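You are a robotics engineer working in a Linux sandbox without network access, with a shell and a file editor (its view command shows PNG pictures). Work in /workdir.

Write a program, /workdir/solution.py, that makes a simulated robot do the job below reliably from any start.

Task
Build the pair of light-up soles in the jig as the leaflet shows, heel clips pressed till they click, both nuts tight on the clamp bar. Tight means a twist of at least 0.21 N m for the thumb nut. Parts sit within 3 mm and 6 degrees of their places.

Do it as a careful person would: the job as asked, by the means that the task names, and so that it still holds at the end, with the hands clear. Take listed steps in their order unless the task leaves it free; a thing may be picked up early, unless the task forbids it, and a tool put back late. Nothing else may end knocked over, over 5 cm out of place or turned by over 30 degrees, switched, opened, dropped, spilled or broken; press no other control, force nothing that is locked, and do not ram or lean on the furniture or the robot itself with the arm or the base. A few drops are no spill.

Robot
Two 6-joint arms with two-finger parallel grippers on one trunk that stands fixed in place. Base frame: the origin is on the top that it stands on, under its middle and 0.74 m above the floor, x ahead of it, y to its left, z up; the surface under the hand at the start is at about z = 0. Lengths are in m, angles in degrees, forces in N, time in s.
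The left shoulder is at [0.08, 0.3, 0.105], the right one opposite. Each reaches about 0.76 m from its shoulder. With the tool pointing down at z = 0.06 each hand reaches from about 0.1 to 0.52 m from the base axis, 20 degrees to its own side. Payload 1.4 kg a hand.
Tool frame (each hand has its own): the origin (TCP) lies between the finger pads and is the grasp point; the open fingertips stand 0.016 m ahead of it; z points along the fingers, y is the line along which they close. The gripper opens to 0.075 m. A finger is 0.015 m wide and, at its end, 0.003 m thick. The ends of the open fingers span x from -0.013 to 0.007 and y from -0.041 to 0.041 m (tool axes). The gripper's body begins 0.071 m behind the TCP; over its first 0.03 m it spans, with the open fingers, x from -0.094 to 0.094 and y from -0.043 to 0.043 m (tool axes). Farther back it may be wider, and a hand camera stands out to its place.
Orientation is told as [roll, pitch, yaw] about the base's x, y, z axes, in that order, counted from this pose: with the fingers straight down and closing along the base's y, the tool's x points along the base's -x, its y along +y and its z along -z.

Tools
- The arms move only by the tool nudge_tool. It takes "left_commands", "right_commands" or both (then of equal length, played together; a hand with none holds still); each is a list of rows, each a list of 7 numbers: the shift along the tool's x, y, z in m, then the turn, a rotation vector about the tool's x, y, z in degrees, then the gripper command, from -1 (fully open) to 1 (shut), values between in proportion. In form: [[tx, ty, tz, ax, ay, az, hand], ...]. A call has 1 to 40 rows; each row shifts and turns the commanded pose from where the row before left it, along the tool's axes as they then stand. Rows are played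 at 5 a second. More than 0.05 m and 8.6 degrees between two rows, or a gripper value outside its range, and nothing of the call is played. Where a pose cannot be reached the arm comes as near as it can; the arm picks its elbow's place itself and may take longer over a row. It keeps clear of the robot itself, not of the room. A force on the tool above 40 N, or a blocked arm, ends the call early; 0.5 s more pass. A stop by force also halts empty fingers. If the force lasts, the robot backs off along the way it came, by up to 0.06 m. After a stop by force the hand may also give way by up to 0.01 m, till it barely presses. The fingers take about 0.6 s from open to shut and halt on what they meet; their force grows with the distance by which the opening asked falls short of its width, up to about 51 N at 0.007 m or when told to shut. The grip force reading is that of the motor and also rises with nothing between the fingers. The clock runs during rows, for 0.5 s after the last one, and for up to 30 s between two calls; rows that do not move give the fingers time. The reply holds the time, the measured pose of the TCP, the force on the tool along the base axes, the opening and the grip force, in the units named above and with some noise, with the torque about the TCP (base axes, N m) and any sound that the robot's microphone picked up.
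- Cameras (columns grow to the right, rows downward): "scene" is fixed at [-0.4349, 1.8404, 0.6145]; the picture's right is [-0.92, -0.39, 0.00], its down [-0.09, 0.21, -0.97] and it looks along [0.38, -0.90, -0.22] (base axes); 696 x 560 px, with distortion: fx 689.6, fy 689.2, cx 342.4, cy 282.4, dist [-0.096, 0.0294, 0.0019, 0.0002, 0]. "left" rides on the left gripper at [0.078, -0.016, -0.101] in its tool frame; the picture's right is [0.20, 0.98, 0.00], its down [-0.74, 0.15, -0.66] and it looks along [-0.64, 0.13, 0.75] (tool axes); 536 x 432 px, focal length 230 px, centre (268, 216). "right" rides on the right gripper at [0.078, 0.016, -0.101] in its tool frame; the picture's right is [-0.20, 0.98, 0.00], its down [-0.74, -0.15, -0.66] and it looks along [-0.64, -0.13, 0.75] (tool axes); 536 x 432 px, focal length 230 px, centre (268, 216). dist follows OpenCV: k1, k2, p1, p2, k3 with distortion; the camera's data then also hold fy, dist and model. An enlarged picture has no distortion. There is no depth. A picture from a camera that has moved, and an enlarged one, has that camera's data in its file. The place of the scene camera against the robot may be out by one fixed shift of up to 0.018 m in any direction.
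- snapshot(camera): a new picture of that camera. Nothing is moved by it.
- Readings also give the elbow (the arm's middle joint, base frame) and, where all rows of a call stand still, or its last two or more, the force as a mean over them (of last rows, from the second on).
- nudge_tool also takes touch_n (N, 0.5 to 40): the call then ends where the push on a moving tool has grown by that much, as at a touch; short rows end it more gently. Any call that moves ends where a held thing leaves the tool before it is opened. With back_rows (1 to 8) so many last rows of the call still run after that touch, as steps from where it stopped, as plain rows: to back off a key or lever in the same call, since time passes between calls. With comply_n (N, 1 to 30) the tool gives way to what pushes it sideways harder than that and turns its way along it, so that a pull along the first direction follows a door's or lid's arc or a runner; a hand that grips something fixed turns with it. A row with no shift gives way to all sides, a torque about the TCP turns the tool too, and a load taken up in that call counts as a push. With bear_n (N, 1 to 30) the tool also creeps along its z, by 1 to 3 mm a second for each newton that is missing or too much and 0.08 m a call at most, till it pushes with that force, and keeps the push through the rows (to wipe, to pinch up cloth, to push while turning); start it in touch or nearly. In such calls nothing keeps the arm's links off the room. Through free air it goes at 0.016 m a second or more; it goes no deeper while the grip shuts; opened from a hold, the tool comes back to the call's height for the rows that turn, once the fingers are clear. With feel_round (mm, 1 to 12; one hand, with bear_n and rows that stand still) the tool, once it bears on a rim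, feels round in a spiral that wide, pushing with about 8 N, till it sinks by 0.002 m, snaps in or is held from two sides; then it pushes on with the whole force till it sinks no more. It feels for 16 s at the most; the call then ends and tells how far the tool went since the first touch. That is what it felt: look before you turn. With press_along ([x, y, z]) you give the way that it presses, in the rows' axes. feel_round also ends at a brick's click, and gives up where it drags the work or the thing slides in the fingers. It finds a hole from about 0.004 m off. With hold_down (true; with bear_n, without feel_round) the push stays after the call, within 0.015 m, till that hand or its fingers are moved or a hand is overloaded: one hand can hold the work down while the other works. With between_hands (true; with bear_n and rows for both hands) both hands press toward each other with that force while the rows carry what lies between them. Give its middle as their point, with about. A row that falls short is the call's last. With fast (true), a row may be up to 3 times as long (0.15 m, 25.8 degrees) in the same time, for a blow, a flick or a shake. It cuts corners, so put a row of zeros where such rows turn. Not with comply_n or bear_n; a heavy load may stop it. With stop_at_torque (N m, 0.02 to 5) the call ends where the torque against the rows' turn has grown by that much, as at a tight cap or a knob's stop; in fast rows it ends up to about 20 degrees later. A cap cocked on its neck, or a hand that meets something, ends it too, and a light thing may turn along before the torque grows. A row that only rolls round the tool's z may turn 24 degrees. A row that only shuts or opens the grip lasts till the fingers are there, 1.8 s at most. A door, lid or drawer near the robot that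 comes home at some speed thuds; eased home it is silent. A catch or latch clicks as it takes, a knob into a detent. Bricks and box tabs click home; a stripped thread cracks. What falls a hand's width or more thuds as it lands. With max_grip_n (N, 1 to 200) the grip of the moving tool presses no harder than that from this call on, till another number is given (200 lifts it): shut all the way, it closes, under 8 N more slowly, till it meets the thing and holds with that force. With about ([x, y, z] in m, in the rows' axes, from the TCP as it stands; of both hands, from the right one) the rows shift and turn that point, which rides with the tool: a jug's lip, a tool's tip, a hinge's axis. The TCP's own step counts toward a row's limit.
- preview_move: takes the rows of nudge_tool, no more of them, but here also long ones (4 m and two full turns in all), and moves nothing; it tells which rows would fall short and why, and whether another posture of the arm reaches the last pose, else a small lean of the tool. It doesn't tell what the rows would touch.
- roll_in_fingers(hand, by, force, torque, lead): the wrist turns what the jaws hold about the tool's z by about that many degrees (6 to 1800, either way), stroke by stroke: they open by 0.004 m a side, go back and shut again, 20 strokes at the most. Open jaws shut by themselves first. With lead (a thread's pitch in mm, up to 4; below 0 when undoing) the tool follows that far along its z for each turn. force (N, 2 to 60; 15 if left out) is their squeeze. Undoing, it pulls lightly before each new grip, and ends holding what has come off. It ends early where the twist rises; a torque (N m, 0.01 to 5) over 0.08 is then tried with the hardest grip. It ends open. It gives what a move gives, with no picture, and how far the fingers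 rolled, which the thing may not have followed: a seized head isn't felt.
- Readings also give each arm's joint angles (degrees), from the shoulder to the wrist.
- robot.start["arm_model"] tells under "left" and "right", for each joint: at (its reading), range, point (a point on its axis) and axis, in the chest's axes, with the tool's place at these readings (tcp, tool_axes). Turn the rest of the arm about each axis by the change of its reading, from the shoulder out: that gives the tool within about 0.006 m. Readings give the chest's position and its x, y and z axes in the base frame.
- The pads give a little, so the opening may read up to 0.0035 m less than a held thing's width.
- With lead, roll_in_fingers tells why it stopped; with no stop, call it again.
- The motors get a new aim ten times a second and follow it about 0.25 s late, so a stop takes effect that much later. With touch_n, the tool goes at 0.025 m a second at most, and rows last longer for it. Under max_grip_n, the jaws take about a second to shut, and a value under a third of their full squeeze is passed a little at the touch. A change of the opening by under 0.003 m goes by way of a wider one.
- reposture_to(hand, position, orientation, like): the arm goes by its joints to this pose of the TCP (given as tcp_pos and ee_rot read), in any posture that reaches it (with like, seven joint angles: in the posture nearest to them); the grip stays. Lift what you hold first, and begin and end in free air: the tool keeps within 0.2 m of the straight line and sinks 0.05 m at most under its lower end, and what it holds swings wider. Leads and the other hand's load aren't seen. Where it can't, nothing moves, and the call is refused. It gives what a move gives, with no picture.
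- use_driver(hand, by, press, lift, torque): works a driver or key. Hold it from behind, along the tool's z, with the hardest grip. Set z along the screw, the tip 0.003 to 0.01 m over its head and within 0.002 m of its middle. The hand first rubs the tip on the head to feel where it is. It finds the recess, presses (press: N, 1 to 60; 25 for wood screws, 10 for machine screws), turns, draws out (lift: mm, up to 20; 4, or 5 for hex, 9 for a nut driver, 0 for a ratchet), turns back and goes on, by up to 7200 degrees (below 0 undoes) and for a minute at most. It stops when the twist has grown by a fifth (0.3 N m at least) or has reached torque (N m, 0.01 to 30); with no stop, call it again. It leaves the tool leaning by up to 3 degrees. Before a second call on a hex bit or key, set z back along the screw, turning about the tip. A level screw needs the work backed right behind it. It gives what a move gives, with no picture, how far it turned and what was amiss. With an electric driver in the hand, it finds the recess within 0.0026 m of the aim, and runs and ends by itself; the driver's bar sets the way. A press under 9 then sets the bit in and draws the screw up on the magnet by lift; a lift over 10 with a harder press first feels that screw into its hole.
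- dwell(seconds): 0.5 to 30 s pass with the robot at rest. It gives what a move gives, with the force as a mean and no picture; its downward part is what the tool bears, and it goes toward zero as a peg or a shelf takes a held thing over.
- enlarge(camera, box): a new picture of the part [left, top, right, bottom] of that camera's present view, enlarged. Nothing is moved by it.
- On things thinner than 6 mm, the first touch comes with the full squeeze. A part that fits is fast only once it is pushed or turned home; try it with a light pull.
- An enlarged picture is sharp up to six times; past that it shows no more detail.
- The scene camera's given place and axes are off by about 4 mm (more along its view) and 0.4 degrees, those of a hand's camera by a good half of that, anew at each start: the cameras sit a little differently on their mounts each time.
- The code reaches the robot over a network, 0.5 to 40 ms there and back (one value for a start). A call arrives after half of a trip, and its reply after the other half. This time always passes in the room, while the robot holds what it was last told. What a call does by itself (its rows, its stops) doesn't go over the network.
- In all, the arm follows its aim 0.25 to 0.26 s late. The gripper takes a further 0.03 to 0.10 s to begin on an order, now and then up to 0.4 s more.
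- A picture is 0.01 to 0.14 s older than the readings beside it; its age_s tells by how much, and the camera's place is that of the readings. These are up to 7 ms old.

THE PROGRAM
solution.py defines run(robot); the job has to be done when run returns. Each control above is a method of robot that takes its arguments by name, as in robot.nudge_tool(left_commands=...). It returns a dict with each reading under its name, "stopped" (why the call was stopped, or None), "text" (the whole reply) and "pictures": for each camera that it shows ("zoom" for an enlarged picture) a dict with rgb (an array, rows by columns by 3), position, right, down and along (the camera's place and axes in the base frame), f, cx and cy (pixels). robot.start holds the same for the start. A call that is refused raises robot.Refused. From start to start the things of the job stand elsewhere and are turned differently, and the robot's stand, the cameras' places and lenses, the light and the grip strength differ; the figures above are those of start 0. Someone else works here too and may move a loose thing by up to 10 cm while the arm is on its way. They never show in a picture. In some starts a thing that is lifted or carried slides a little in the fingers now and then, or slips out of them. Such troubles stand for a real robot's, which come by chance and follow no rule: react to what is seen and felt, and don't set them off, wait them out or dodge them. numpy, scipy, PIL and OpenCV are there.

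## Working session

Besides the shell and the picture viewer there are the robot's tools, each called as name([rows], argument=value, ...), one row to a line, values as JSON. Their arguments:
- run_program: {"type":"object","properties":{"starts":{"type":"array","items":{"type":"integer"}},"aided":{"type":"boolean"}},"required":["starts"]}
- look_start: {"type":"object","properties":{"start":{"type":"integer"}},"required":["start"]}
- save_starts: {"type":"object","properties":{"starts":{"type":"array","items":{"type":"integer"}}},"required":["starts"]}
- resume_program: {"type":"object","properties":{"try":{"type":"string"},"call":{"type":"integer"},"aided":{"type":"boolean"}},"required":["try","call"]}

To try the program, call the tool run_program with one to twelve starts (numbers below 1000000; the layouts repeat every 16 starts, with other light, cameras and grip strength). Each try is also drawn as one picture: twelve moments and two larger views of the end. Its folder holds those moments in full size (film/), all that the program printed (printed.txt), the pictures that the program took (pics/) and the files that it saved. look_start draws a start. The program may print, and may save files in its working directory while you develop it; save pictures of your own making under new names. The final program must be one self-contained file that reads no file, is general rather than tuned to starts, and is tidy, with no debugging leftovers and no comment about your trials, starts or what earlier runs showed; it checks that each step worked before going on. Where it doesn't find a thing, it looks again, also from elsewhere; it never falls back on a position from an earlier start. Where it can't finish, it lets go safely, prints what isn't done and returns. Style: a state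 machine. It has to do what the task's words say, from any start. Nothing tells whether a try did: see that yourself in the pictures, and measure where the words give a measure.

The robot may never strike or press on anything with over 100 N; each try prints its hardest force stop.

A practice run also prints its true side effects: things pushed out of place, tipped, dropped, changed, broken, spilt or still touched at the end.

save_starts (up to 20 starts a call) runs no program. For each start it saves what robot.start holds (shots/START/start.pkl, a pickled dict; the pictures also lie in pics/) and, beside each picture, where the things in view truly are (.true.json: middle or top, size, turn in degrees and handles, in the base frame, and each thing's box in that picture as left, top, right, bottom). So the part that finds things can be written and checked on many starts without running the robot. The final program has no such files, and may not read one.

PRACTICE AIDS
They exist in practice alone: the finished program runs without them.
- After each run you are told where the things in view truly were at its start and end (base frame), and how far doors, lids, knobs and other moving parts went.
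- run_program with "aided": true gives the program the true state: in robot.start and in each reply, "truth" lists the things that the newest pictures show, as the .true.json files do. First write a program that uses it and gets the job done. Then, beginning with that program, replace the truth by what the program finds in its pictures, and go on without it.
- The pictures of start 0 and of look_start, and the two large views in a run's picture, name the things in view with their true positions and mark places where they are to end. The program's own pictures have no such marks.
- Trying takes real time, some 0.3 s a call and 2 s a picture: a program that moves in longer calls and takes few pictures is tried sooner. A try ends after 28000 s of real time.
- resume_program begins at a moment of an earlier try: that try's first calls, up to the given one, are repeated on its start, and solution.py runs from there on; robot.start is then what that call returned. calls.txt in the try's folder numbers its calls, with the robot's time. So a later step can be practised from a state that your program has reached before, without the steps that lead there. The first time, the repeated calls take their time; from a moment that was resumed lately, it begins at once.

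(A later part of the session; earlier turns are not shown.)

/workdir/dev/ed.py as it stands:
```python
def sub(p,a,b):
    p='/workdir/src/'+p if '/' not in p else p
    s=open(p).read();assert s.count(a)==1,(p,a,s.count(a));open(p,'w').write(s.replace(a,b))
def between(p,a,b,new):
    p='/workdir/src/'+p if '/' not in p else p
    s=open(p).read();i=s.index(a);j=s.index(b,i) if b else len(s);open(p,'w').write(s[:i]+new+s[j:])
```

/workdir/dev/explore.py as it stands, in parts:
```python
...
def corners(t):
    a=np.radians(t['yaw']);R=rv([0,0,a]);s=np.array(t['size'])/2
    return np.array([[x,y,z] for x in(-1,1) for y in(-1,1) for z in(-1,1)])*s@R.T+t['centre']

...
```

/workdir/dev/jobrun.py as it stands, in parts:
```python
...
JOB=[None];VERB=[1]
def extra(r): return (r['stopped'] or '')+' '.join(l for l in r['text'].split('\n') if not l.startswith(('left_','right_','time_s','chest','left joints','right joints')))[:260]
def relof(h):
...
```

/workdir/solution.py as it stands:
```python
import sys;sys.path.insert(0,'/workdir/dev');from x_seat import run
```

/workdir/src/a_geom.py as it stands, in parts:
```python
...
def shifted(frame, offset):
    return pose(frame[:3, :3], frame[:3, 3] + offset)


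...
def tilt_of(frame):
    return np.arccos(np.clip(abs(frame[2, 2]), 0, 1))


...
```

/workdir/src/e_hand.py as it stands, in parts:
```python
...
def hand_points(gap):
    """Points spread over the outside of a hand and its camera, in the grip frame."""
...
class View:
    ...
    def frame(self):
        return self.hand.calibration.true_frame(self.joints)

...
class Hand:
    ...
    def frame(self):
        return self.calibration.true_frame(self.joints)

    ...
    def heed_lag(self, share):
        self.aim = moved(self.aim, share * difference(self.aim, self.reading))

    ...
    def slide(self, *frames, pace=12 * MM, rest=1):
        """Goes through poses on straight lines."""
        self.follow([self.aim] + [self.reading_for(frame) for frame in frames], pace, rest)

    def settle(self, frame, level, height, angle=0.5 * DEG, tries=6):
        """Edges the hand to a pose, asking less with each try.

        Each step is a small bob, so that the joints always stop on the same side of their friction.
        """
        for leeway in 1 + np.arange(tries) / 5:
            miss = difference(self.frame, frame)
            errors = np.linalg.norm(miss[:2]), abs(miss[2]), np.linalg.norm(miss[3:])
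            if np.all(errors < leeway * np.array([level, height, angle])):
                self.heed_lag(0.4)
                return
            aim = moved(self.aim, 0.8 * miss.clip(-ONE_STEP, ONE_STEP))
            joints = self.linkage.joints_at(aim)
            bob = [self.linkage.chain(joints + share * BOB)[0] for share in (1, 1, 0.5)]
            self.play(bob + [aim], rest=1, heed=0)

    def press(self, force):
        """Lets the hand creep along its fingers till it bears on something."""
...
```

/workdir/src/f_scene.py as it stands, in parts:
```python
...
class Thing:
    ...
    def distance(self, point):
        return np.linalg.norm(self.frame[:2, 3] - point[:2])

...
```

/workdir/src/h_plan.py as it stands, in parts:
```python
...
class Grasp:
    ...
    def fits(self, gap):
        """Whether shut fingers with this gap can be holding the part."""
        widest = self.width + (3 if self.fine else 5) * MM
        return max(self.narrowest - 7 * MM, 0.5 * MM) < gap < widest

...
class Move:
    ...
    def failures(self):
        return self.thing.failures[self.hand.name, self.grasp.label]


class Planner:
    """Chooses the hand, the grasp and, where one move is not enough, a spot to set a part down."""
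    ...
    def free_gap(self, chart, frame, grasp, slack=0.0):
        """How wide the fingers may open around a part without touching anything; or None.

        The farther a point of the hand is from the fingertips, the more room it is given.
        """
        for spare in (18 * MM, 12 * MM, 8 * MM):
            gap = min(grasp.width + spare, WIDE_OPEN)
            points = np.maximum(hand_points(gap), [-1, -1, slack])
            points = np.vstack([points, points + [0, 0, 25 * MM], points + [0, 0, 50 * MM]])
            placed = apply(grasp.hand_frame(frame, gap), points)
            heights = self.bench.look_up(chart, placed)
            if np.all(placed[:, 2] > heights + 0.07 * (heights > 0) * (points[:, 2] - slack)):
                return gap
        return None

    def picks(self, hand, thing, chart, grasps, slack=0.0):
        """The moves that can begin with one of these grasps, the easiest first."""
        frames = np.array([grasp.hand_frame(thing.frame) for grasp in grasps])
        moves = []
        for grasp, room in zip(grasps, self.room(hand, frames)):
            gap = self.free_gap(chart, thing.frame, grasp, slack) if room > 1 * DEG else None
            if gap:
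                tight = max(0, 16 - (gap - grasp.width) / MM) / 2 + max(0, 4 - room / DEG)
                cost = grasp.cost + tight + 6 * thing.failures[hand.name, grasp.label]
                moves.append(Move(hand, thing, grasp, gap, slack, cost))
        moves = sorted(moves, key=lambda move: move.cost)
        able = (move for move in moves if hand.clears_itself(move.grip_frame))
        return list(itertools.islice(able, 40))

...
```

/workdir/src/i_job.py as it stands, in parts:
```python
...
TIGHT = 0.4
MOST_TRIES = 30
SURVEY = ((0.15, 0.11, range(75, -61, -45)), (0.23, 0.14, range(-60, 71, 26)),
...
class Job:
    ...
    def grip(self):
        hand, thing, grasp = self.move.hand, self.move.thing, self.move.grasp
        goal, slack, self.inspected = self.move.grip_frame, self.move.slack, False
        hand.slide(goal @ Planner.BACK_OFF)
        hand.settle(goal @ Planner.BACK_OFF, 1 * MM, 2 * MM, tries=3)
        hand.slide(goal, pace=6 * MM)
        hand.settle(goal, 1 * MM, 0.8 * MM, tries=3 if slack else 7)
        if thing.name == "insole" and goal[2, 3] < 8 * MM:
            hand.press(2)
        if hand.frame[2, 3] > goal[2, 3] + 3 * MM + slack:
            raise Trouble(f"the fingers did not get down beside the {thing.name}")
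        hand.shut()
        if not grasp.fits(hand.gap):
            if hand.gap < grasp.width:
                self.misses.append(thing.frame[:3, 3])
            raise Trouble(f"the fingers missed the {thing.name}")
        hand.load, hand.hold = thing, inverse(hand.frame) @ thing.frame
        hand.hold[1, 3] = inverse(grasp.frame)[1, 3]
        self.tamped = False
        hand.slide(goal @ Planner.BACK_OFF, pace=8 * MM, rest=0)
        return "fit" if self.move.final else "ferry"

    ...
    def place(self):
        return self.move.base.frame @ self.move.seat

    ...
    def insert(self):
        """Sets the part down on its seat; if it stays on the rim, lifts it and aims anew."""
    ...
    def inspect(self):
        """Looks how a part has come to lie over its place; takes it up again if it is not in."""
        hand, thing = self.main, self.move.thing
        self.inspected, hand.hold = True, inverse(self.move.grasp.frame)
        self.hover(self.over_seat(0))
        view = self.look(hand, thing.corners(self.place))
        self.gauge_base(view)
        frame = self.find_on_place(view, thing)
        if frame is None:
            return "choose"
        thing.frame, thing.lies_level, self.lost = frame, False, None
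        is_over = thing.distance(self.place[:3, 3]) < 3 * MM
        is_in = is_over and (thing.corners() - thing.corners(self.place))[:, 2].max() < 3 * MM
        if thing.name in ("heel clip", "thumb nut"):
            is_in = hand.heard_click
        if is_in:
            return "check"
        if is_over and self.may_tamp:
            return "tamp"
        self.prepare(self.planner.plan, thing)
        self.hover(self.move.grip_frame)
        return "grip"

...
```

```bash
cd /workdir; awk "/^== choose \('insole', -1\)/{on=1} on" runs/041_start119/log.txt | grep -v 'settled\|heed\|gauge insole z2\|== choose' | sed -E 's/ +/ /g' | cut -c1-210 | head -90; ls runs/041_start119/v0[789]*; ls runs/041_start119 | grep -v 'ck_\|^v0'
```

```text
== approach ('insole', -1) [707] t=1021 -1 right final thing [ 191.56 -590.33 18. 0. 0. 28.04] grasp [-18. -1.06 0. 0. 0. 0. ] gap 68.3
 [710] spot n=1 sup 0.97 seen 0 step [-0.82 0.34 -0.28 -0. -0.15 -0.07] 
== grip ('insole', -1) [710] t=1030 
 [715] r {'max_grip_n': 200} at [ 175.01 -600.49 17.39 -0.1 0.05 28.13] F [-0.1 -0.3 0.4] T 0.0 gap 49.4 
== fit ('insole', -1) [716] t=1040 
!! fit: the insole has slipped from the right hand
== recover ('insole', -1) [717] t=1044 
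== search ('insole', -1) [719] t=1048 
== approach ('insole', -1) [721] t=1050 -1 right final thing [ 305.7 -392.15 0. 0. 0. 11.69] grasp [-18. -1.06 0. 0. 0. 0. ] gap 68.3
 [724] spot n=1 sup 0.97 seen 0 step [-0.02 -0.18 0.35 -0.22 -0.02 -0.04] 
== grip ('insole', -1) [724] t=1059 
 [727] r {'bear_n': 2} at [ 288.54 -397.29 0.2 -0.18 -0.13 11.55] F [-0.6 0.8 2.6] T -0.01 gap 68.2 
 [728] r {'max_grip_n': 200} at [ 288.13 -396.42 -0.11 0.11 -0.09 11.56] F [0.9 0.3 2.8] T -0.01 gap 49.8 
== fit ('insole', -1) [729] t=1067 
!! fit: the insole has slipped from the right hand
== recover ('insole', -1) [730] t=1070 
== inspect ('insole', -1) [732] t=1075 
 [735] gauge jig z1.5 sup 0.88 seen 83 step [-0.08 0.78 -0.2 -0.09 0.04 0.16]
 ONPLACE None
== search ('insole', -1) [735] t=1076 
== approach ('insole', -1) [755] t=1080 -1 right [284. 68. 15.] thing [ 269.77 -316.65 8.47 12.4 0.74 -8.72] grasp [-18. -1.06 0. 0. -8. 0. ] gap 68.3
 [758] spot n=1 sup 0.97 seen 0 step [-0.01 0.18 0.32 0.3 0.19 -0.23] 
== grip ('insole', -1) [758] t=1094 
 [764] r {'bear_n': 2} at [ 250.99 -315.54 10.16 3.7 -7.61 -9.18] F [ 0. -2.5 4.7] T 0.04 gap 68.1 
 [765] r {'max_grip_n': 200} at [ 250. -314.01 28.15 3.37 -8.38 -10.37] F [-4.4 1.1 26.5] T -0.14 gap 12.6 
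!! grip: the fingers missed the insole
== recover ('insole', -1) [765] t=1105 
== approach ('insole', -1) [786] t=1109 -1 right [284. 68. 0.] thing [ 269.78 -316.55 8.82 12.7 0.93 -8.93] grasp [-52. 0.03 2.26 0. 10. 0. ] gap 68.3
 [789] spot n=17 sup 0.95 seen 0 step [-0.16 -3.34 -8.07 0.21 0.31 -0.08] 
== approach ('insole', -1) [817] t=1112 -1 right [284. 68. 15.] thing [ 272.41 -333.25 0. 0. 0. 0. ] grasp [-18. -1.06 0. 0. -12. 0. ] gap 68.3
 [820] spot n=1 sup 0.98 seen 0 step [ 0.83 -0.58 0.63 -0.1 0.03 -0.17] 
== grip ('insole', -1) [820] t=1118 
 [827] r {'bear_n': 2} at [ 253.19 -334.33 13.04 0.08 -12.4 0.05] F [ 0.4 -0.5 10.7] T 0.08 gap 68.2 
 [828] r {'max_grip_n': 200} at [ 255.16 -334.32 6.63 -0.24 -12.72 -0.29] F [ 1.7 -0.2 0.9] T 0.01 gap 0.0 
!! grip: the fingers missed the insole
== recover ('insole', -1) [828] t=1130 
== approach ('insole', -1) [859] t=1134 -1 right [284. 68. 15.] thing [ 273.03 -333.79 0. 0. 0. -0.17] grasp [ 5. -0.71 3.18 0. -20. 0. ] gap 65.2
 [862] spot n=1 sup 0.98 seen 0 step [-0.06 2.08 0.55 0.04 0.11 -0.39] 
== grip ('insole', -1) [862] t=1138 
 [869] r {'bear_n': 2} at [ 264.15 -330.86 13.66 0.35 -17.25 -0.08] F [-1.4 -0.6 5. ] T 0.04 gap 64.6 stops so far: 1, the hardest at 42 N
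 [870] r {'max_grip_n': 200} at [ 271.31 -331.27 11.68 0.29 -18.73 -0.21] F [ 0. -0.3 0.6] T 0.02 gap 0.2 stops so far: 1, the hardest at 42 N
!! grip: the fingers missed the insole
== recover ('insole', -1) [870] t=1151 
 [871] r {} at [ 271.92 -333.59 12.11 -0.21 -18.94 -0.39] F [ 0.1 -0.1 -0.4] T 0.0 gap 64.8 stops so far: 1, the hardest at 42 N
 [872] r {} at [ 267.08 -334.44 37.82 -0.29 -19.64 -0.52] F [ 0.8 -0.1 0.5] T -0.01 gap 64.9 stops so far: 1, the hardest at 42 N
== search ('insole', -1) [872] t=1155 
 [873] r {} at [ 275.13 -331.37 109.58 -0.06 -1.16 -8.45] F [-0.7 -0.1 0. ] T 0.01 gap 74.8 stops so far: 1, the hardest at 42 N
 [875] r {} at [ 210.94 -274.34 108.45 -0.21 -0.93 10.25] F [ 0.2 0.4 -0.3] T -0.02 gap 74.8 stops so far: 1, the hardest at 42 N
 [877] r {} at [ 196.16 -369. 109.44 -0.08 -0.78 -27.05] F [ 0. -0.4 -0.4] T -0.01 gap 74.8 stops so far: 1, the hardest at 42 N
 [879] r {} at [ 290.61 -428.88 109.81 0.01 -0.31 -29.65] F [ 0.5 0.8 -0.9] T -0.02 gap 74.8 stops so far: 1, the hardest at 42 N
 [881] r {} at [ 319.01 -240.57 109.35 0.22 -0.41 12.65] F [-0.5 -0.1 -1.3] T 0.02 gap 74.8 stops so far: 1, the hardest at 42 N
 [883] r {} at [ 67.29 -480.8 119.96 0.06 -0.26 -87.75] F [ 0.8 -0.2 0.4] T -0.01 gap 74.8 stops so far: 1, the hardest at 42 N
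 [885] r {} at [ 152.12 -454.21 120.24 0.2 -0.14 -59.05] F [-0.3 0.4 0.6] T 0.02 gap 74.8 stops so far: 1, the hardest at 42 N
 [887] r {} at [ 216.62 -391.08 120.1 0.22 -0.26 -30.25] F [ 0.3 -0.5 -0.2] T 0.04 gap 74.8 stops so far: 1, the hardest at 42 N
 [889] r {} at [ 241.08 -304.45 118.55 0.04 -0.03 -1.25] F [-0.3 0.2 -0.4] T -0.02 gap 74.8 stops so far: 1, the hardest at 42 N
 [891] r {} at [ 219.67 -216.59 119.21 0.02 0.14 27.75] F [-0.3 0.3 -0.7] T 0.0 gap 74.8 stops so far: 1, the hardest at 42 N
 [893] r {} at [ 157.71 -149.1 118.86 -0.08 0.28 56.95] F [ 0.8 -1. -0.9] T 0.02 gap 74.8 stops so far: 1, the hardest at 42 N
 [895] r {} at [238.95 -85.04 111.14 0.01 0.02 50.35] F [-0.5 0.5 -0.7] T 0.01 gap 74.8 stops so far: 1, the hardest at 42 N
 [897] r {} at [ 301.63 -159.38 110.46 0.02 0.08 30.05] F [0.2 0.5 1. ] T 0.01 gap 74.8 stops so far: 1, the hardest at 42 N
 [899] r {} at [ 334.28 -251.6 109.38 -0.03 0.08 10.15] F [-0.4 0.9 -0.4] T -0.04 gap 74.8 stops so far: 1, the hardest at 42 N
 [901] r {} at [ 336.47 -347.69 110.75 -0.02 -0.26 -10.05] F [-0.2 0.2 0.2] T 0.01 gap 74.8 stops so far: 1, the hardest at 42 N
 [903] r {} at [ 302.52 -440.33 109.67 -0.03 -0.05 -30.05] F [ 1.1 -0.6 0. ] T -0.01 gap 74.8 stops so far: 1, the hardest at 42 N
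 [905] r {} at [ 240.64 -514.74 109.57 -0.08 -0.01 -50.05] F [ 0.1 0.3 -0.6] T 0.0 gap 74.8 stops so far: 1, the hardest at 42 N
 [907] r {} at [ 157.18 -563.36 110.53 -0.01 0.12 -69.95] F [-0.9 0.6 0.3] T 0.02 gap 74.8 stops so far: 1, the hardest at 42 N
 [909] r {} at [ 60.19 -580.99 110.22 0.08 0.26 -89.95] F [ 0.3 -0.5 -0.3] T 0.01 gap 74.8 stops so far: 1, the hardest at 42 N
 [911] r {} at [ 60.29 -689.51 109.45 -1.71 -1.86 -89.85] F [-0.2 2.9 -1. ] T -0.03 gap 74.8 stops so far: 1, the hardest at 42 N
 [913] r {} at [ 192.98 -666.42 110.28 -1.22 -1.77 -70.36] F [-0.5 0.7 -0.4] T -0.01 gap 74.8 stops so far: 1, the hardest at 42 N
 [915] r {} at [ 310.16 -599. 111.37 -0.95 -2.1 -49.96] F [-0.6 1.1 -0.7] T 0.04 gap 74.8 stops so far: 1, the hardest at 42 N
 [917] r {} at [ 398.73 -496.13 110.08 -0.5 -2.13 -30.06] F [ 0.9 -0.5 0.5] T 0.02 gap 74.8 stops so far: 1, the hardest at 42 N
 [919] r {} at [ 444.3 -368.09 106.31 -0.28 -3.54 -10.17] F [-0.1 0.3 0. ] T 0.02 gap 74.8 stops so far: 1, the hardest at 42 N
 [921] r {} at [ 443.34 -230.1 108.93 0.56 -3.88 9.84] F [ 0. -0.1 0.7] T -0.01 gap 74.8 stops so far: 1, the hardest at 42 N
 [923] r {} at [ 397.14 -106.04 109.58 1.19 -3.67 29.94] F [-1.5 -0.4 -0.4] T -0.01 gap 74.8 stops so far: 1, the hardest at 42 N
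 [925] r {} at [311.24 -0.87 110.22 1.72 -3.97 49.92] F [-0.1 0. 0.1] T -0.01 gap 74.8 stops so far: 1, the hardest at 42 N
 [927] r {} at [373.62 75.39 121.69 8.64 -18.71 49.51] F [-1.2 -1. 0. ] T -0.02 gap 74.8 stops so far: 1, the hardest at 42 N
 [929] r {} at [484.91 -56.85 122.82 5.15 -19.86 29.93] F [-4.8 -1.8 -2.1] T -0.03 gap 74.8 stops so far: 1, the hardest at 42 N
 [933] r {} at [ 484.92 -543.36 122.35 -5.25 -19.66 -29.71] F [-2. 0.5 -1.4] T 0.03 gap 74.8 stops so far: 1, the hardest at 42 N
 [935] r {} at [ 375.08 -675.15 121.89 -8.73 -18.69 -49.43] F [-0.8 0.3 0.9] T 0.03 gap 74.8 stops so far: 1, the hardest at 42 N
 [937] r {} at [ 227.54 -761.39 120.07 -12.3 -17.57 -69.19] F [-0.6 -0.4 0. ] T -0.02 gap 74.8 stops so far: 1, the hardest at 42 N
 [939] r {} at [ 159.12 -473.92 150.18 -0.1 0.41 -60.15] F [-0.5 -0.1 -0.7] T 0.0 gap 74.8 stops so far: 1, the hardest at 42 N
 [940] l {} at [ 75.77 473.59 118.76 0.07 -0.1 87.87] F [ 0.5 -0.4 0.6] T -0.01 gap 74.6 stops so far: 1, the hardest at 42 N
 [942] l {} at [161.49 448.97 118.55 -0.04 -0.18 59.27] F [ 0.3 -0.2 -1.1] T 0.0 gap 74.6 stops so far: 1, the hardest at 42 N
 [944] l {} at [225.02 385.82 118.05 0.17 0.07 30.17] F [-0.5 -0.9 -0.6] T 0.0 gap 74.6 stops so far: 1, the hardest at 42 N
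 [946] l {} at [250.74 298.61 118.54 0.02 0.1 1.27] F [ 0.8 -0.2 0. ] T -0.04 gap 74.6 stops so far: 1, the hardest at 42 N
 [948] l {} at [229.69 210.51 117.82 0.11 -0.12 -27.93] F [0.1 0.6 0.5] T 0.01 gap 74.6 stops so far: 1, the hardest at 42 N
 [950] l {} at [168.42 144.18 118.82 0.18 0.14 -56.83] F [-0.3 0.3 -0.8] T -0.01 gap 74.6 stops so far: 1, the hardest at 42 N
 [952] l {} at [248.19 80.83 109.54 0.17 0.2 -50.33] F [-0.1 -0.6 -0.4] T -0.04 gap 74.6 stops so far: 1, the hardest at 42 N
 [954] l {} at [311.64 153.64 109.27 0.18 0.07 -30.33] F [-0.9 0.4 -0.7] T 0.03 gap 74.6 stops so far: 1, the hardest at 42 N
 [956] l {} at [345.66 246.6 109.67 0.09 -0.07 -10.23] F [ 0.5 -0.6 -0.4] T -0.01 gap 74.6 stops so far: 1, the hardest at 42 N
 [958] l {} at [344.83 342.88 109.9 -0.07 0.1 9.77] F [ 0.2 0.3 -1.4] T 0.0 gap 74.6 stops so far: 1, the hardest at 42 N
 [960] l {} at [312.57 432.98 110.25 0.05 0.14 29.87] F [-0.7 0. -1.1] T 0.04 gap 74.6 stops so far: 1, the hardest at 42 N
runs/041_start119/v0700_trouble.png
runs/041_start119/v0705_on.png
runs/041_start119/v0717_trouble.png
runs/041_start119/v0730_trouble.png
runs/041_start119/v0735_on.png
runs/041_start119/v0765_trouble.png
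runs/041_start119/v0828_trouble.png
runs/041_start119/v0870_trouble.png
runs/041_start119/v0997_trouble.png
calls.txt
film.png
log.txt
printed.txt
solution.py
```

```bash
cd /workdir; sed -i "s/if not l.startswith(('left_','right_','time_s','chest','left joints','right joints'))/if not l.startswith(('left_','right_','time_s','chest','left joints','right joints','stops so far'))/" dev/jobrun.py; python3 - <<'E'
import cv2,numpy as np
ims=[cv2.resize(cv2.imread(f'runs/041_start119/v{n}_trouble.png'),(1072,432)) for n in('0765','0828','0870')]
cv2.imwrite('tmp/a.png',np.vstack(ims))
E
awk "/^== choose \('insole', -1\)/{on=1} on" runs/041_start119/log.txt | grep -v 'settled\|heed\|gauge insole z2\|== choose\|{} at' | sed -E 's/ +/ /g; s/stops so far.*//' | cut -c1-180 | sed -n '41,75p'; cat src/g_bench.py; sed -n 100,181p src/d_arm.py
```

```text
 [870] r {'max_grip_n': 200} at [ 271.31 -331.27 11.68 0.29 -18.73 -0.21] F [ 0. -0.3 0.6] T 0.02 gap 0.2 
!! grip: the fingers missed the insole
== recover ('insole', -1) [870] t=1151 
== search ('insole', -1) [872] t=1155 
!! search: the insole is nowhere to be seen
== recover ('insole', -1) [997] t=1375 
== search ('insole', -1) [997] t=1375 
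== approach ('insole', -1) [1013] t=1412 -1 right [284. 68. -15.] thing [ 273.03 -331.24 0. 0. 0. -0.42] grasp [-18. -1.06 0. 0. -12. 0. ] gap 58.3
 [1016] spot n=1 sup 0.98 seen 0 step [-0.07 -0.76 0.34 0. 0.05 -0.17] 
== grip ('insole', -1) [1016] t=1419 
 [1019] r {'bear_n': 2} at [ 256.39 -332.91 1.44 -0.11 -12.02 -0.57] F [-0.7 -0.4 2.5] T 0.03 gap 57.6 
 [1020] r {'max_grip_n': 200} at [ 256.42 -332.19 1.23 -0.01 -12.12 -0.56] F [ 0.1 -0.8 2.5] T 0.0 gap 49.3 
== ferry ('insole', -1) [1021] t=1426 
 [1024] r {'bear_n': 3} at [267.44 72.51 0.99 -1.12 -11.98 -14.9 ] F [ 0.3 -0.1 3.3] T -0.01 gap 49.3 
== approach ('insole', -1) [1027] t=1439 -1 right final thing [283.66 69.3 0. 0. 0. -14.93] grasp [-18. -1.06 0. 0. 0. 0. ] gap 68.3
 [1030] spot n=1 sup 0.97 seen 0 step [ 0.47 0.47 0.34 -0.23 -0.07 1.08] 
== grip ('insole', -1) [1030] t=1441 
 [1034] r {'bear_n': 2} at [266.61 73.06 0.24 0.07 0.03 -13.69] F [-0.2 -0.7 2. ] T -0.03 gap 68.5 
 [1035] r {'max_grip_n': 200} at [266.34 72.92 0.14 -0.11 0.24 -13.78] F [-0.3 0.5 1. ] T -0.01 gap 49.9 
 [1036] r {} rel [ -0.56 275.77 -24. -0.48 0.25 -12.79] F [-0.1 -0.7 0. ] T 0.02 gap 49.6 
== fit ('insole', -1) [1036] t=1450 
 [1037] r {} rel [-0.72 1.42 28.06 -0.2 0.06 -0.19] F [0.7 0.6 0.5] T 0.01 gap 49.6 
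 [1039] load n=2 sup 0.94 seen 0 step [-0.85 0.03 0.4 -0.2 -0.02 -0.03] 
 [1039] gauge jig z1.5 sup 0.89 seen 78 step [ 0.34 -0.91 -0.21 0.12 -0.01 -0.23]
 -> rel [-1.7 2.48 28.79 -0.52 0.04 0.01]
 [1040] r {} rel [-0.23 -0.09 9.37 -0.31 -0.32 -0.09] F [0.3 1. 0.3] T 0.0 gap 49.6 
 [1042] load n=1 sup 0.96 seen 0 step [ 0.09 -0.01 -0.06 -0.17 -0.01 0.05] 
 [1042] gauge jig z1.5 sup 0.91 seen 81 step [-0.15 0.12 0.2 0.05 0.08 0.01]
 -> rel [-0.06 -0.16 9.16 -0.53 -0.41 -0.05]
== insert ('insole', -1) [1042] t=1457 
 [1043] r {} rel [-0.76 0.39 8.02 -0.34 -0.01 -0.05] F [ 0.1 -0.4 0.3] T 0.01 gap 49.6 
 INJ ('insole', -1) rel [ 0.92 1.95 9.95 0.06 -0.18 0.05]
 [1048] r {'max_grip_n': 200} at [ 261.62 -206.82 54.35 0.56 0.44 -1.37] F [ 0.7 -0.4 0.1] T 0.01 gap 0.0 
!! insert: injected drop ('insole', -1)
== give_up ('insole', -1) [1048] t=1466 


def join_worlds(hand, own, common):
    """Shifts and turns one arm's world so that its things fall on those the other arm saw."""
    pairs = [(thing, other) for thing in own for other in common
             if thing.matches(other) and thing.distance(other.frame[:3, 3]) < 50 * MM
             and thing.lies_level and other.lies_level]
    if len(pairs) < 2:
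        return
    source, goal = (np.array([complex(*pair[k].frame[:2, 3]) for pair in pairs]) for k in (0, 1))
    weights = np.ones(len(pairs))
    for _ in range(5):
        start, end = np.average(source, weights=weights), np.average(goal, weights=weights)
        spin = np.sum(weights * (goal - end) * np.conj(source - start)) + 0.003
        spin /= abs(spin)
        weights = 1 / (1 + (np.abs(end + spin * (source - start) - goal) / (3 * MM)) ** 2)
    shift = end - spin * start
    hand.calibration.anchor = flat_pose(shift.real, shift.imag, 0, np.angle(spin))
    for thing in own:
        thing.frame = hand.calibration.anchor @ thing.frame


class Bench:
    """The things of the job and a height map of what else stands on the bench."""
    CELL, CORNER, CELLS = 3 * MM, np.array([-0.05, -1.05]), (310, 700)
    CLUTTER, LEAFLET_SLOPE, LEAFLET_TOP = 50 * MM, 1.5, 0.26

    def __init__(self, things, views):
        self.things = things
        self.jig = next(thing for thing in things if thing.name == "jig")
        grid = self.CORNER + np.stack(np.indices(self.CELLS), -1) * self.CELL
        hidden = np.ones(self.CELLS, np.uint8)
        for view in views:
            picture = view.pictures[0]
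            points = apply(inverse(view.camera), np.dstack([grid, np.zeros(self.CELLS)]))
            pixels = picture.project(points).clip(-99, 9000).astype(np.float32)
            bare = cv2.erode(picture.bare & picture.free, np.ones((3, 3)))
            close = (points[..., 2] > 0.03) & (np.linalg.norm(points, axis=2) < 0.55)
            hidden[close & (cv2.remap(bare, pixels, None, cv2.INTER_NEAREST) > 0)] = 0
        for thing in things:
            self.paint(hidden, thing.corners(), 0, margin=12 * MM)
        hidden = cv2.morphologyEx(hidden, cv2.MORPH_OPEN, np.ones((3, 3)))
        self.fixed = hidden.astype(np.float32) * self.CLUTTER
        behind = grid - self.jig.frame[:2, 3]
        sheet = cv2.morphologyEx(hidden, cv2.MORPH_OPEN, np.ones((21, 21)))
        sheet = cv2.dilate(sheet, np.ones((13, 13))) & hidden
        sheet &= (behind[..., 0] > 0.1) & (np.abs(behind[..., 1]) < 0.35)
        depth = np.cumsum(np.maximum.accumulate(sheet), 0) * self.CELL
        slope = np.minimum(depth * self.LEAFLET_SLOPE + 4 * MM, self.LEAFLET_TOP)
        self.leaflet = depth > 0
        self.fixed = np.where(self.leaflet, slope, self.fixed).astype(np.float32)
        for thing in things:
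            self.note_stand(thing)

    def note_stand(self, thing):
        if thing.lies_level and level_of(thing.name, thing.frame) > 0:
            self.paint(self.fixed, thing.corners(), STAND_TOP - 3 * MM, margin=6 * MM)

    def add(self, thing):
        """Takes in a part that was found later on, and may have been charted as clutter."""
        cleared = self.fixed.copy()
        self.paint(cleared, thing.corners(), 0, margin=25 * MM)
        self.fixed = np.where(self.fixed == np.float32(self.CLUTTER), cleared, self.fixed)
        self.things.append(thing)
        self.note_stand(thing)

    def paint(self, chart, points, value, margin):
        cells = (points[:, 1::-1] - self.CORNER[::-1]) / self.CELL
        hull = cv2.convexHull(cells.round().astype(np.int32))
        cv2.fillConvexPoly(chart, hull, float(value))
        cv2.polylines(chart, [hull], True, float(value), max(1, int(2 * margin / self.CELL)))

    def heights(self, without=None, margin=0.0):
        """How high things stand over each cell; tall ones are given a wider berth."""
        chart, slabs = self.fixed.copy(), []
        for thing in self.things:
            if thing is not without:
                slabs += [apply(thing.frame, np.c_[loop, np.full(len(loop), top)] * MM)
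                          for loop, _, top in thing.shape.layers]
        for slab in sorted(slabs, key=lambda slab: slab[:, 2].max()):
            top = slab[:, 2].max()
            self.paint(chart, slab, top, max(margin, 8 * MM * (top > 55 * MM)))
        return np.maximum(chart, self.fixed)

    def look_up(self, chart, points):
        cells = ((points[..., :2] - self.CORNER) / self.CELL).round().astype(int)
        cells = cells.clip(0, np.array(self.CELLS) - 1)
        return chart[cells[..., 0], cells[..., 1]]

    def headroom(self, chart, points):
        """How far the lowest of some points stays above what stands under it."""
        return (points[..., 2] - self.look_up(chart, points)).min(-1)

    def supports(self, thing):
        """Whether a part can be lying where it was seen: not in the air, not in the leaflet."""
        return (self.headroom(self.heights(margin=12 * MM), thing.corners()) < 16 * MM
                and not self.look_up(self.leaflet, thing.frame[:3, 3]))

    def elbow_room(self, chart):
        """For each cell the distance to the nearest one that is not bare bench."""
        return cv2.distanceTransform((chart <= 0).astype(np.uint8), cv2.DIST_L2, 3) * self.CELL
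        return np.sum(np.cross(levers, -9.81 * UP) * axes[1:5], 1)

    def errors(self, joints, values):
        return values[self.OFFSETS] + np.r_[0, values[self.GIVE] * self.torques(joints), 0]

    def ends(self, values):
        """What comes before the first joint and after the last one."""
        foot = pose(None, self.linkage.foot)
        lean = moved(np.eye(4), np.r_[0, 0, values[self.FOOT], 0])
        return self.anchor @ foot @ lean @ inverse(foot), moved(np.eye(4), values[self.HAND])

    def true_frame(self, joints, values=None):
        values = self.values if values is None else values
        before, after = self.ends(values)
        return before @ self.linkage.chain(joints + self.errors(joints, values))[0] @ after

    def joints_for(self, frame):
        """The joint readings at which the hand truly has this pose."""
        before, after = self.ends(self.values)
        joints = self.linkage.joints_at(inverse(before) @ frame @ inverse(after))
        return joints - self.errors(joints - self.values[self.OFFSETS], self.values)

    def room(self, frames):
        """How far the joints, true and as read, stay from their limits at these true poses."""
        before, after = self.ends(self.values)
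        joints, reached = self.linkage.solve(inverse(before) @ frames @ inverse(after))
        errors, doubt = self.values[self.OFFSETS], 2 * np.sqrt(np.diag(self.spread)[self.OFFSETS])
        low = self.linkage.limits[:, 0] + np.maximum(errors + doubt, 0)
        high = self.linkage.limits[:, 1] + np.minimum(errors - doubt, 0)
        return np.where(reached, np.minimum(joints - low, high - joints).min(-1), -np.pi)

    def slopes(self, joints, values, point):
        """How a point of the hand truly shifts and turns with each unknown."""
        point = apply(inverse(self.anchor), point)
        by_joint = self.linkage.slopes(joints + self.errors(joints, values), point)
        frame, level = inverse(self.anchor) @ self.true_frame(joints, values), np.eye(3)[:2]
        return np.c_[by_joint, by_joint[:, 1:5] * self.torques(joints), np.r_[UP, 0, 0, 0],
                     np.c_[np.cross(level, point - self.linkage.foot), level].T,
                     np.r_[frame[:3, :3], np.zeros((3, 3))],
                     np.c_[np.cross(frame[:3, :3].T, point - frame[:3, 3]), frame[:3, :3].T].T,
                     np.zeros((6, 3 * len(self.landmarks)))]

    def slot(self, landmark):
        return self.HAND.stop + 3 * self.landmarks.index(landmark) + np.arange(3)

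    def place(self, landmark, height):
        x, y, yaw = self.values[self.slot(landmark)]
        return flat_pose(x, y, height, yaw)

    def forget(self, landmark):
        if landmark in self.landmarks:
            keep = np.delete(np.arange(len(self.values)), self.slot(landmark))
            self.values, self.spread = self.values[keep], self.spread[np.ix_(keep, keep)]
            self.landmarks.remove(landmark)

    def learn(self, joints, seen, spread, height, landmark):
        """Takes in a thing's pose in the grip frame; False if that does not fit what is known."""
        guess = self.true_frame(joints) @ seen
        if landmark not in self.landmarks:
            self.landmarks.append(landmark)
            self.values = np.r_[self.values, guess[:2, 3], yaw_of(guess)]
            self.spread = block_diag(self.spread, 0.01 * np.eye(3))
        slot = self.slot(landmark)
        axes, play = np.kron(np.eye(2), guess[:3, :3]), self.linkage.slopes(joints, guess[:3, 3])
        noise = (2 * axes @ spread @ axes.T + (play * self.PLAY ** 2) @ play.T
                 + np.diag(np.square([0.3 * MM] * 3 + [0.06 * DEG] * 3)))
        values = self.values
        for _ in range(2):
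            frame = self.true_frame(joints, values) @ seen
            x, y, yaw = values[slot]
            yaw = yaw_of(frame) - wrap(yaw_of(frame) - yaw, np.pi)
            slopes = self.slopes(joints, values, frame[:3, 3])
            slopes[[0, 1, 5], slot] = -1
            miss = difference(flat_pose(x, y, height, yaw), frame)
            surprise = slopes @ (values - self.values) - miss
            weight = np.linalg.inv(slopes @ self.spread @ slopes.T + noise)
            gain = self.spread @ slopes.T @ weight
            values = self.values + gain @ surprise
        if surprise @ weight @ surprise > 35:
            return False
        self.values, self.spread = values, self.spread - gain @ slopes @ self.spread
        return True
```

View /workdir/tmp/a.png

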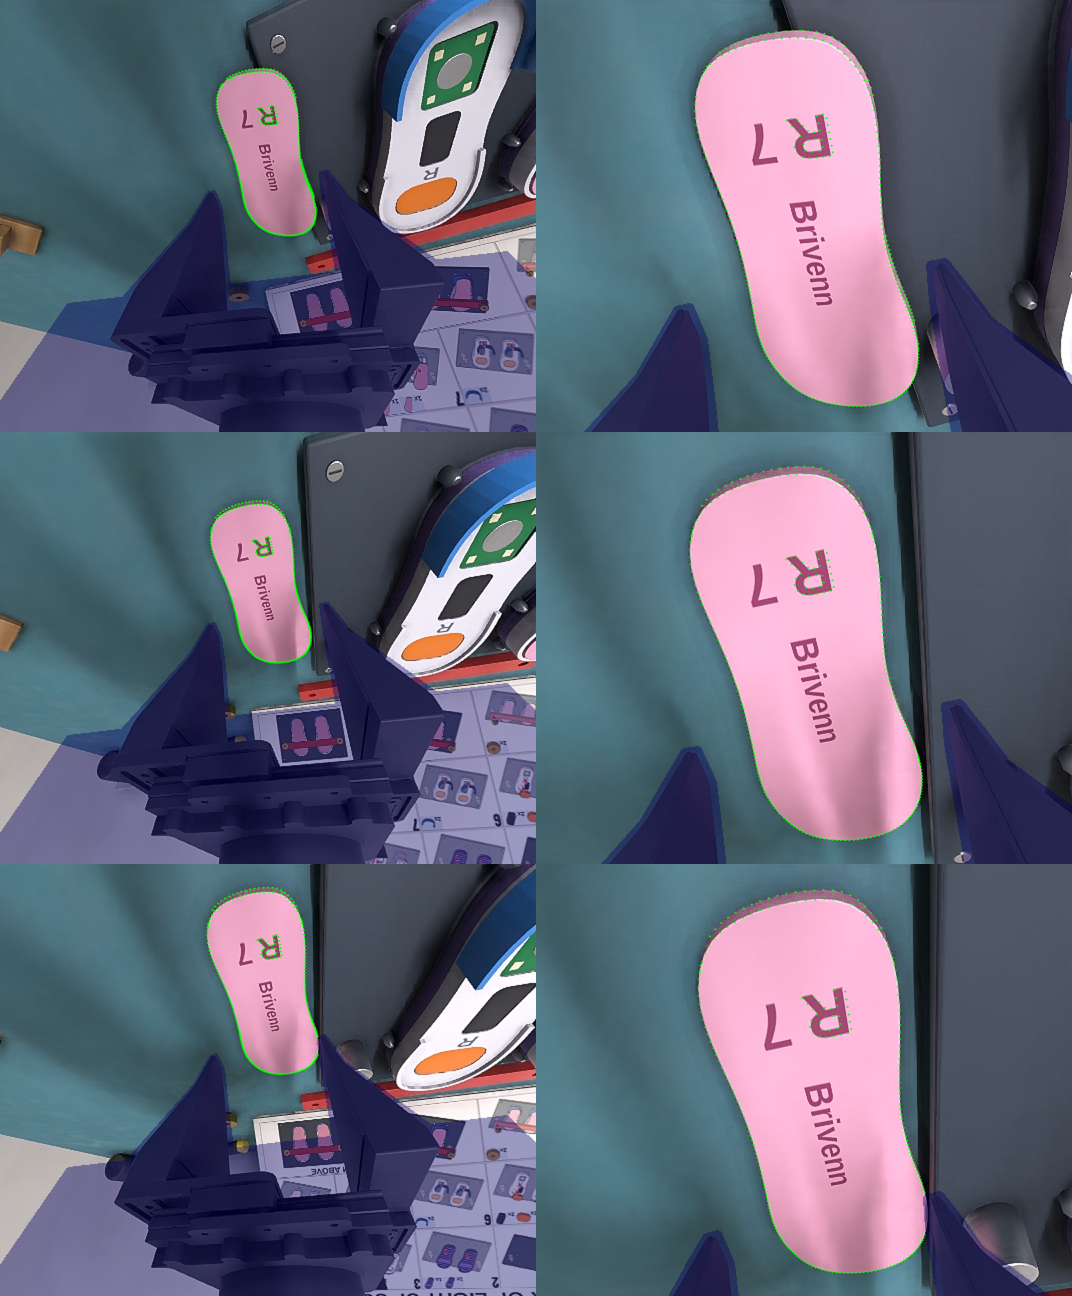

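```bash
cd /workdir; grep -B1 'missed the arch' runs/041_start121/log.txt | cut -c1-150; cp -r src bak/src11; python3 - <<'E'
import sys;sys.path.insert(0,'dev')
from ed import *
f='src/i_job.py'
sub(f,'''        is_over = thing.distance(self.place[:3, 3]) < 3 * MM
        is_in = is_over and (thing.corners() - thing.corners(self.place))[:, 2].max() < 3 * MM
        if thing.name in ("heel clip", "thumb nut"):
            is_in = hand.heard_click
        if is_in:
            return "check"
        if is_over and self.may_tamp:
            return "tamp"
''','''        is_over = thing.distance(self.place[:3, 3]) < 3 * MM
        if thing.name in POCKETS:
            is_cocked = tilt_of(frame) > 5 * DEG and thing.shape.colour != "black"
            if is_over and self.may_tamp and not is_cocked:
                return "tamp"
        elif thing.name in ("heel clip", "thumb nut"):
            if hand.heard_click:
                return "check"
        elif is_over and (thing.corners() - thing.corners(self.place))[:, 2].max() < 3 * MM:
            return "check"
''')
sub(f,'''        goal, slack, self.inspected = self.move.grip_frame, self.move.slack, False
''','''        goal, slack = shifted(self.move.grip_frame, self.move.slack * UP), self.move.slack
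        self.inspected = self.tamped = False
''')
sub(f,'''        hand.settle(goal, 1 * MM, 0.8 * MM, tries=3 if slack else 7)
        if thing.name == "insole" and goal[2, 3] < 8 * MM:
            hand.press(2)
        if hand.frame[2, 3] > goal[2, 3] + 3 * MM + slack:
''','''        hand.settle(goal, 1 * MM, 0.8 * MM, tries=7)
        if slack or (thing.name == "insole" and goal[2, 3] < 8 * MM):
            hand.press(2)
        if hand.frame[2, 3] > goal[2, 3] + 3 * MM:
''')
sub(f,'''        self.tamped = False
        hand.slide(goal @ Planner.BACK_OFF, pace=8''','''        hand.slide(goal @ Planner.BACK_OFF, pace=8''')
sub(f,'MOST_TRIES = 30','MOST_TRIES = 40')
f='src/h_plan.py'
sub(f,'''        for spare in (18 * MM, 12 * MM, 8 * MM):
            gap = min(grasp.width + spare, WIDE_OPEN)
            points = np.maximum(hand_points(gap), [-1, -1, slack])
''','''        for spare, berth in ((18, 7), (12, 4), (8, 0)):
            gap = min(grasp.width + spare * MM, WIDE_OPEN)
            points = np.maximum(hand_points(gap + berth * MM), [-1, -1, slack])
''')
sub(f,'''cost = grasp.cost + tight + 6 * thing.failures[hand.name, grasp.label]''','''cost = grasp.cost + tight + slack / MM + 6 * thing.failures[hand.name, grasp.label]''')
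sub(f,'self.narrowest - 7 * MM','self.narrowest - 8 * MM')
f='src/e_hand.py'
sub(f,'''        """Edges the hand to a pose, asking less with each try.
''','''        """Edges the hand to a pose, asking less with each try, unless it bears on something.
''')
sub(f,'''                self.heed_lag(0.4)
                return
''','''                self.heed_lag(0.4)
                return
            if self.force[2] > 15:
                return
''')
E
python3 dev/lint.py; grep -h "heed': 0" runs/0[34]*/log.txt | sed -E 's/.*F \[ *([^]]*)\].*/\1/' | awk '{n++; if($3>8)a++; if($3>12)b++; if($3>15)c++} END{print n,a,b,c}'; grep "heed': 0" runs/0[34]*/log.txt | awk -F'F \\[' '{split($2,v,/[] ]+/); z=(v[1]==""?v[4]:v[3]); if(z>12) print}' | cut -c1-170 | sed -E 's/ +/ /g' | head -20
```

```text
   [742] r {'max_grip_n': 200} at [ 264.15 -206.93   34.32   -0.24   -0.75   -9.26] F [0.3 0.4 6.6] T 0.05 gap 10.8 
!! grip: the fingers missed the arch shank
--
   [754] r {'max_grip_n': 200} at [ 262.94 -204.64   35.41   -1.31    3.57    9.45] F [2.1 0.1 9.3] T -0.01 gap 10.6 
!! grip: the fingers missed the arch shank
unused def run
6964 62 31 20
runs/035_start96/log.txt: [332] r {'heed': 0} at [343.74 57.24 37.45 9.56 21.81 -44.28] F [ 2.2 -6.2 12.9] T 0.14 gap 50.0 
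runs/036_start96/log.txt: [515] l {'heed': 0} at [346.2 44.04 11.96 -25.89 35.18 69.24] F [-0.5 2.7 14.2] T -0.06 gap 61.0 
runs/036_start96/log.txt: [516] l {'heed': 0} at [341.58 47.07 4.24 -24.37 34.66 68.78] F [ 0.1 1.9 14.7] T 0.0 gap 61.0 
runs/036_start96/log.txt: [517] l {'heed': 0} at [343.27 47.01 3.97 -24.39 34.41 69.2 ] F [ 0.5 1.6 13.7] T -0.08 gap 61.1 
runs/036_start96/log.txt: [518] l {'heed': 0} at [343.63 46.89 4.04 -24.51 34.33 69.33] F [ 0.5 2.2 13.5] T -0.06 gap 61.3 
runs/036_start97/log.txt: [610] r {'heed': 0} at [ 368.41 -162.69 9.55 32.19 31.18 -86.74] F [ 2.2 -1.1 12.6] T 0.2 gap 74.9 
runs/036_start97/log.txt: [611] r {'heed': 0} at [ 368.64 -163.57 9.11 31.89 31.5 -87. ] F [ 2.4 -0.9 13.8] T 0.17 gap 74.9 
runs/036_start97/log.txt: [1074] l {'heed': 0} at [253.52 51.68 9.31 -62.1 0.78 168.13] F [-1.9 -1.6 12.4] T 0.26 gap 46.4 
runs/036_start97/log.txt: [1075] l {'heed': 0} at [253.47 51.68 8.86 -61.74 0.76 168.11] F [-3.4 -2.3 17.1] T 0.35 gap 46.5 
runs/036_start99/log.txt: [302] l {'heed': 0} at [276.19 27.33 15.78 -28.55 32.94 70.69] F [-1.2 2.5 14.9] T 0.39 gap 45.7 
runs/036_start99/log.txt: [303] l {'heed': 0} at [275.2 26.83 15.56 -28.65 33. 70.62] F [-1.1 1.9 15.6] T 0.24 gap 45.8 
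runs/036_start99/log.txt: [304] l {'heed': 0} at [274.58 26.58 15.56 -28.64 33.38 70.55] F [-0.5 2. 18.5] T 0.25 gap 45.8 
runs/036_start99/log.txt: [305] l {'heed': 0} at [273.86 26.65 14.55 -28.49 33.84 70.77] F [-2. 2.5 21.8] T 0.37 gap 45.8 
runs/036_start99/log.txt: [306] l {'heed': 0} at [272.24 27.23 11.42 -28.31 34.19 70.83] F [-1.3 2.9 22.4] T 0.27 gap 45.7 
runs/036_start99/log.txt: [307] l {'heed': 0} at [273.87 29.69 9.54 -27.35 33.89 72.18] F [-0.8 1.9 22.8] T 0.19 gap 45.7 
runs/036_start99/log.txt: [308] l {'heed': 0} at [273.5 29.46 9.45 -27.57 33.87 71.98] F [-0.8 2.9 24.8] T 0.21 gap 45.7 
runs/039_start118/log.txt: [345] l {'heed': 0} at [241.73 193.74 37.24 0.83 7.13 10.64] F [ 1.8 1.5 14.6] T 0.09 gap 47.6 
runs/039_start118/log.txt: [346] l {'heed': 0} at [241.73 193.56 37.13 0.97 7.54 10.61] F [ 3.6 2.7 19. ] T 0.14 gap 47.6 
runs/039_start118/log.txt: [347] l {'heed': 0} at [240.05 194.11 35.93 1.33 7.79 10.68] F [ 3.6 3.2 25.1] T 0.15 gap 47.4 
runs/039_start118/log.txt: [361] l {'heed': 0} at [240.32 194.94 37.11 -0.36 7.39 -10.64] F [ 2.8 -1.3 14.5] T -0.06 gap 48.3 
```

```bash
cd /workdir; cp dev/sol_dev.py solution.py; cat solution.py; cd /workdir && python3 -c "
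import sys;sys.path.insert(0,'dev');import jobrun;print('ok')"
```

```text
import sys
sys.path.insert(0,'/workdir/dev')
from jobrun import *
def run(robot):
    drive(robot)
ok
```

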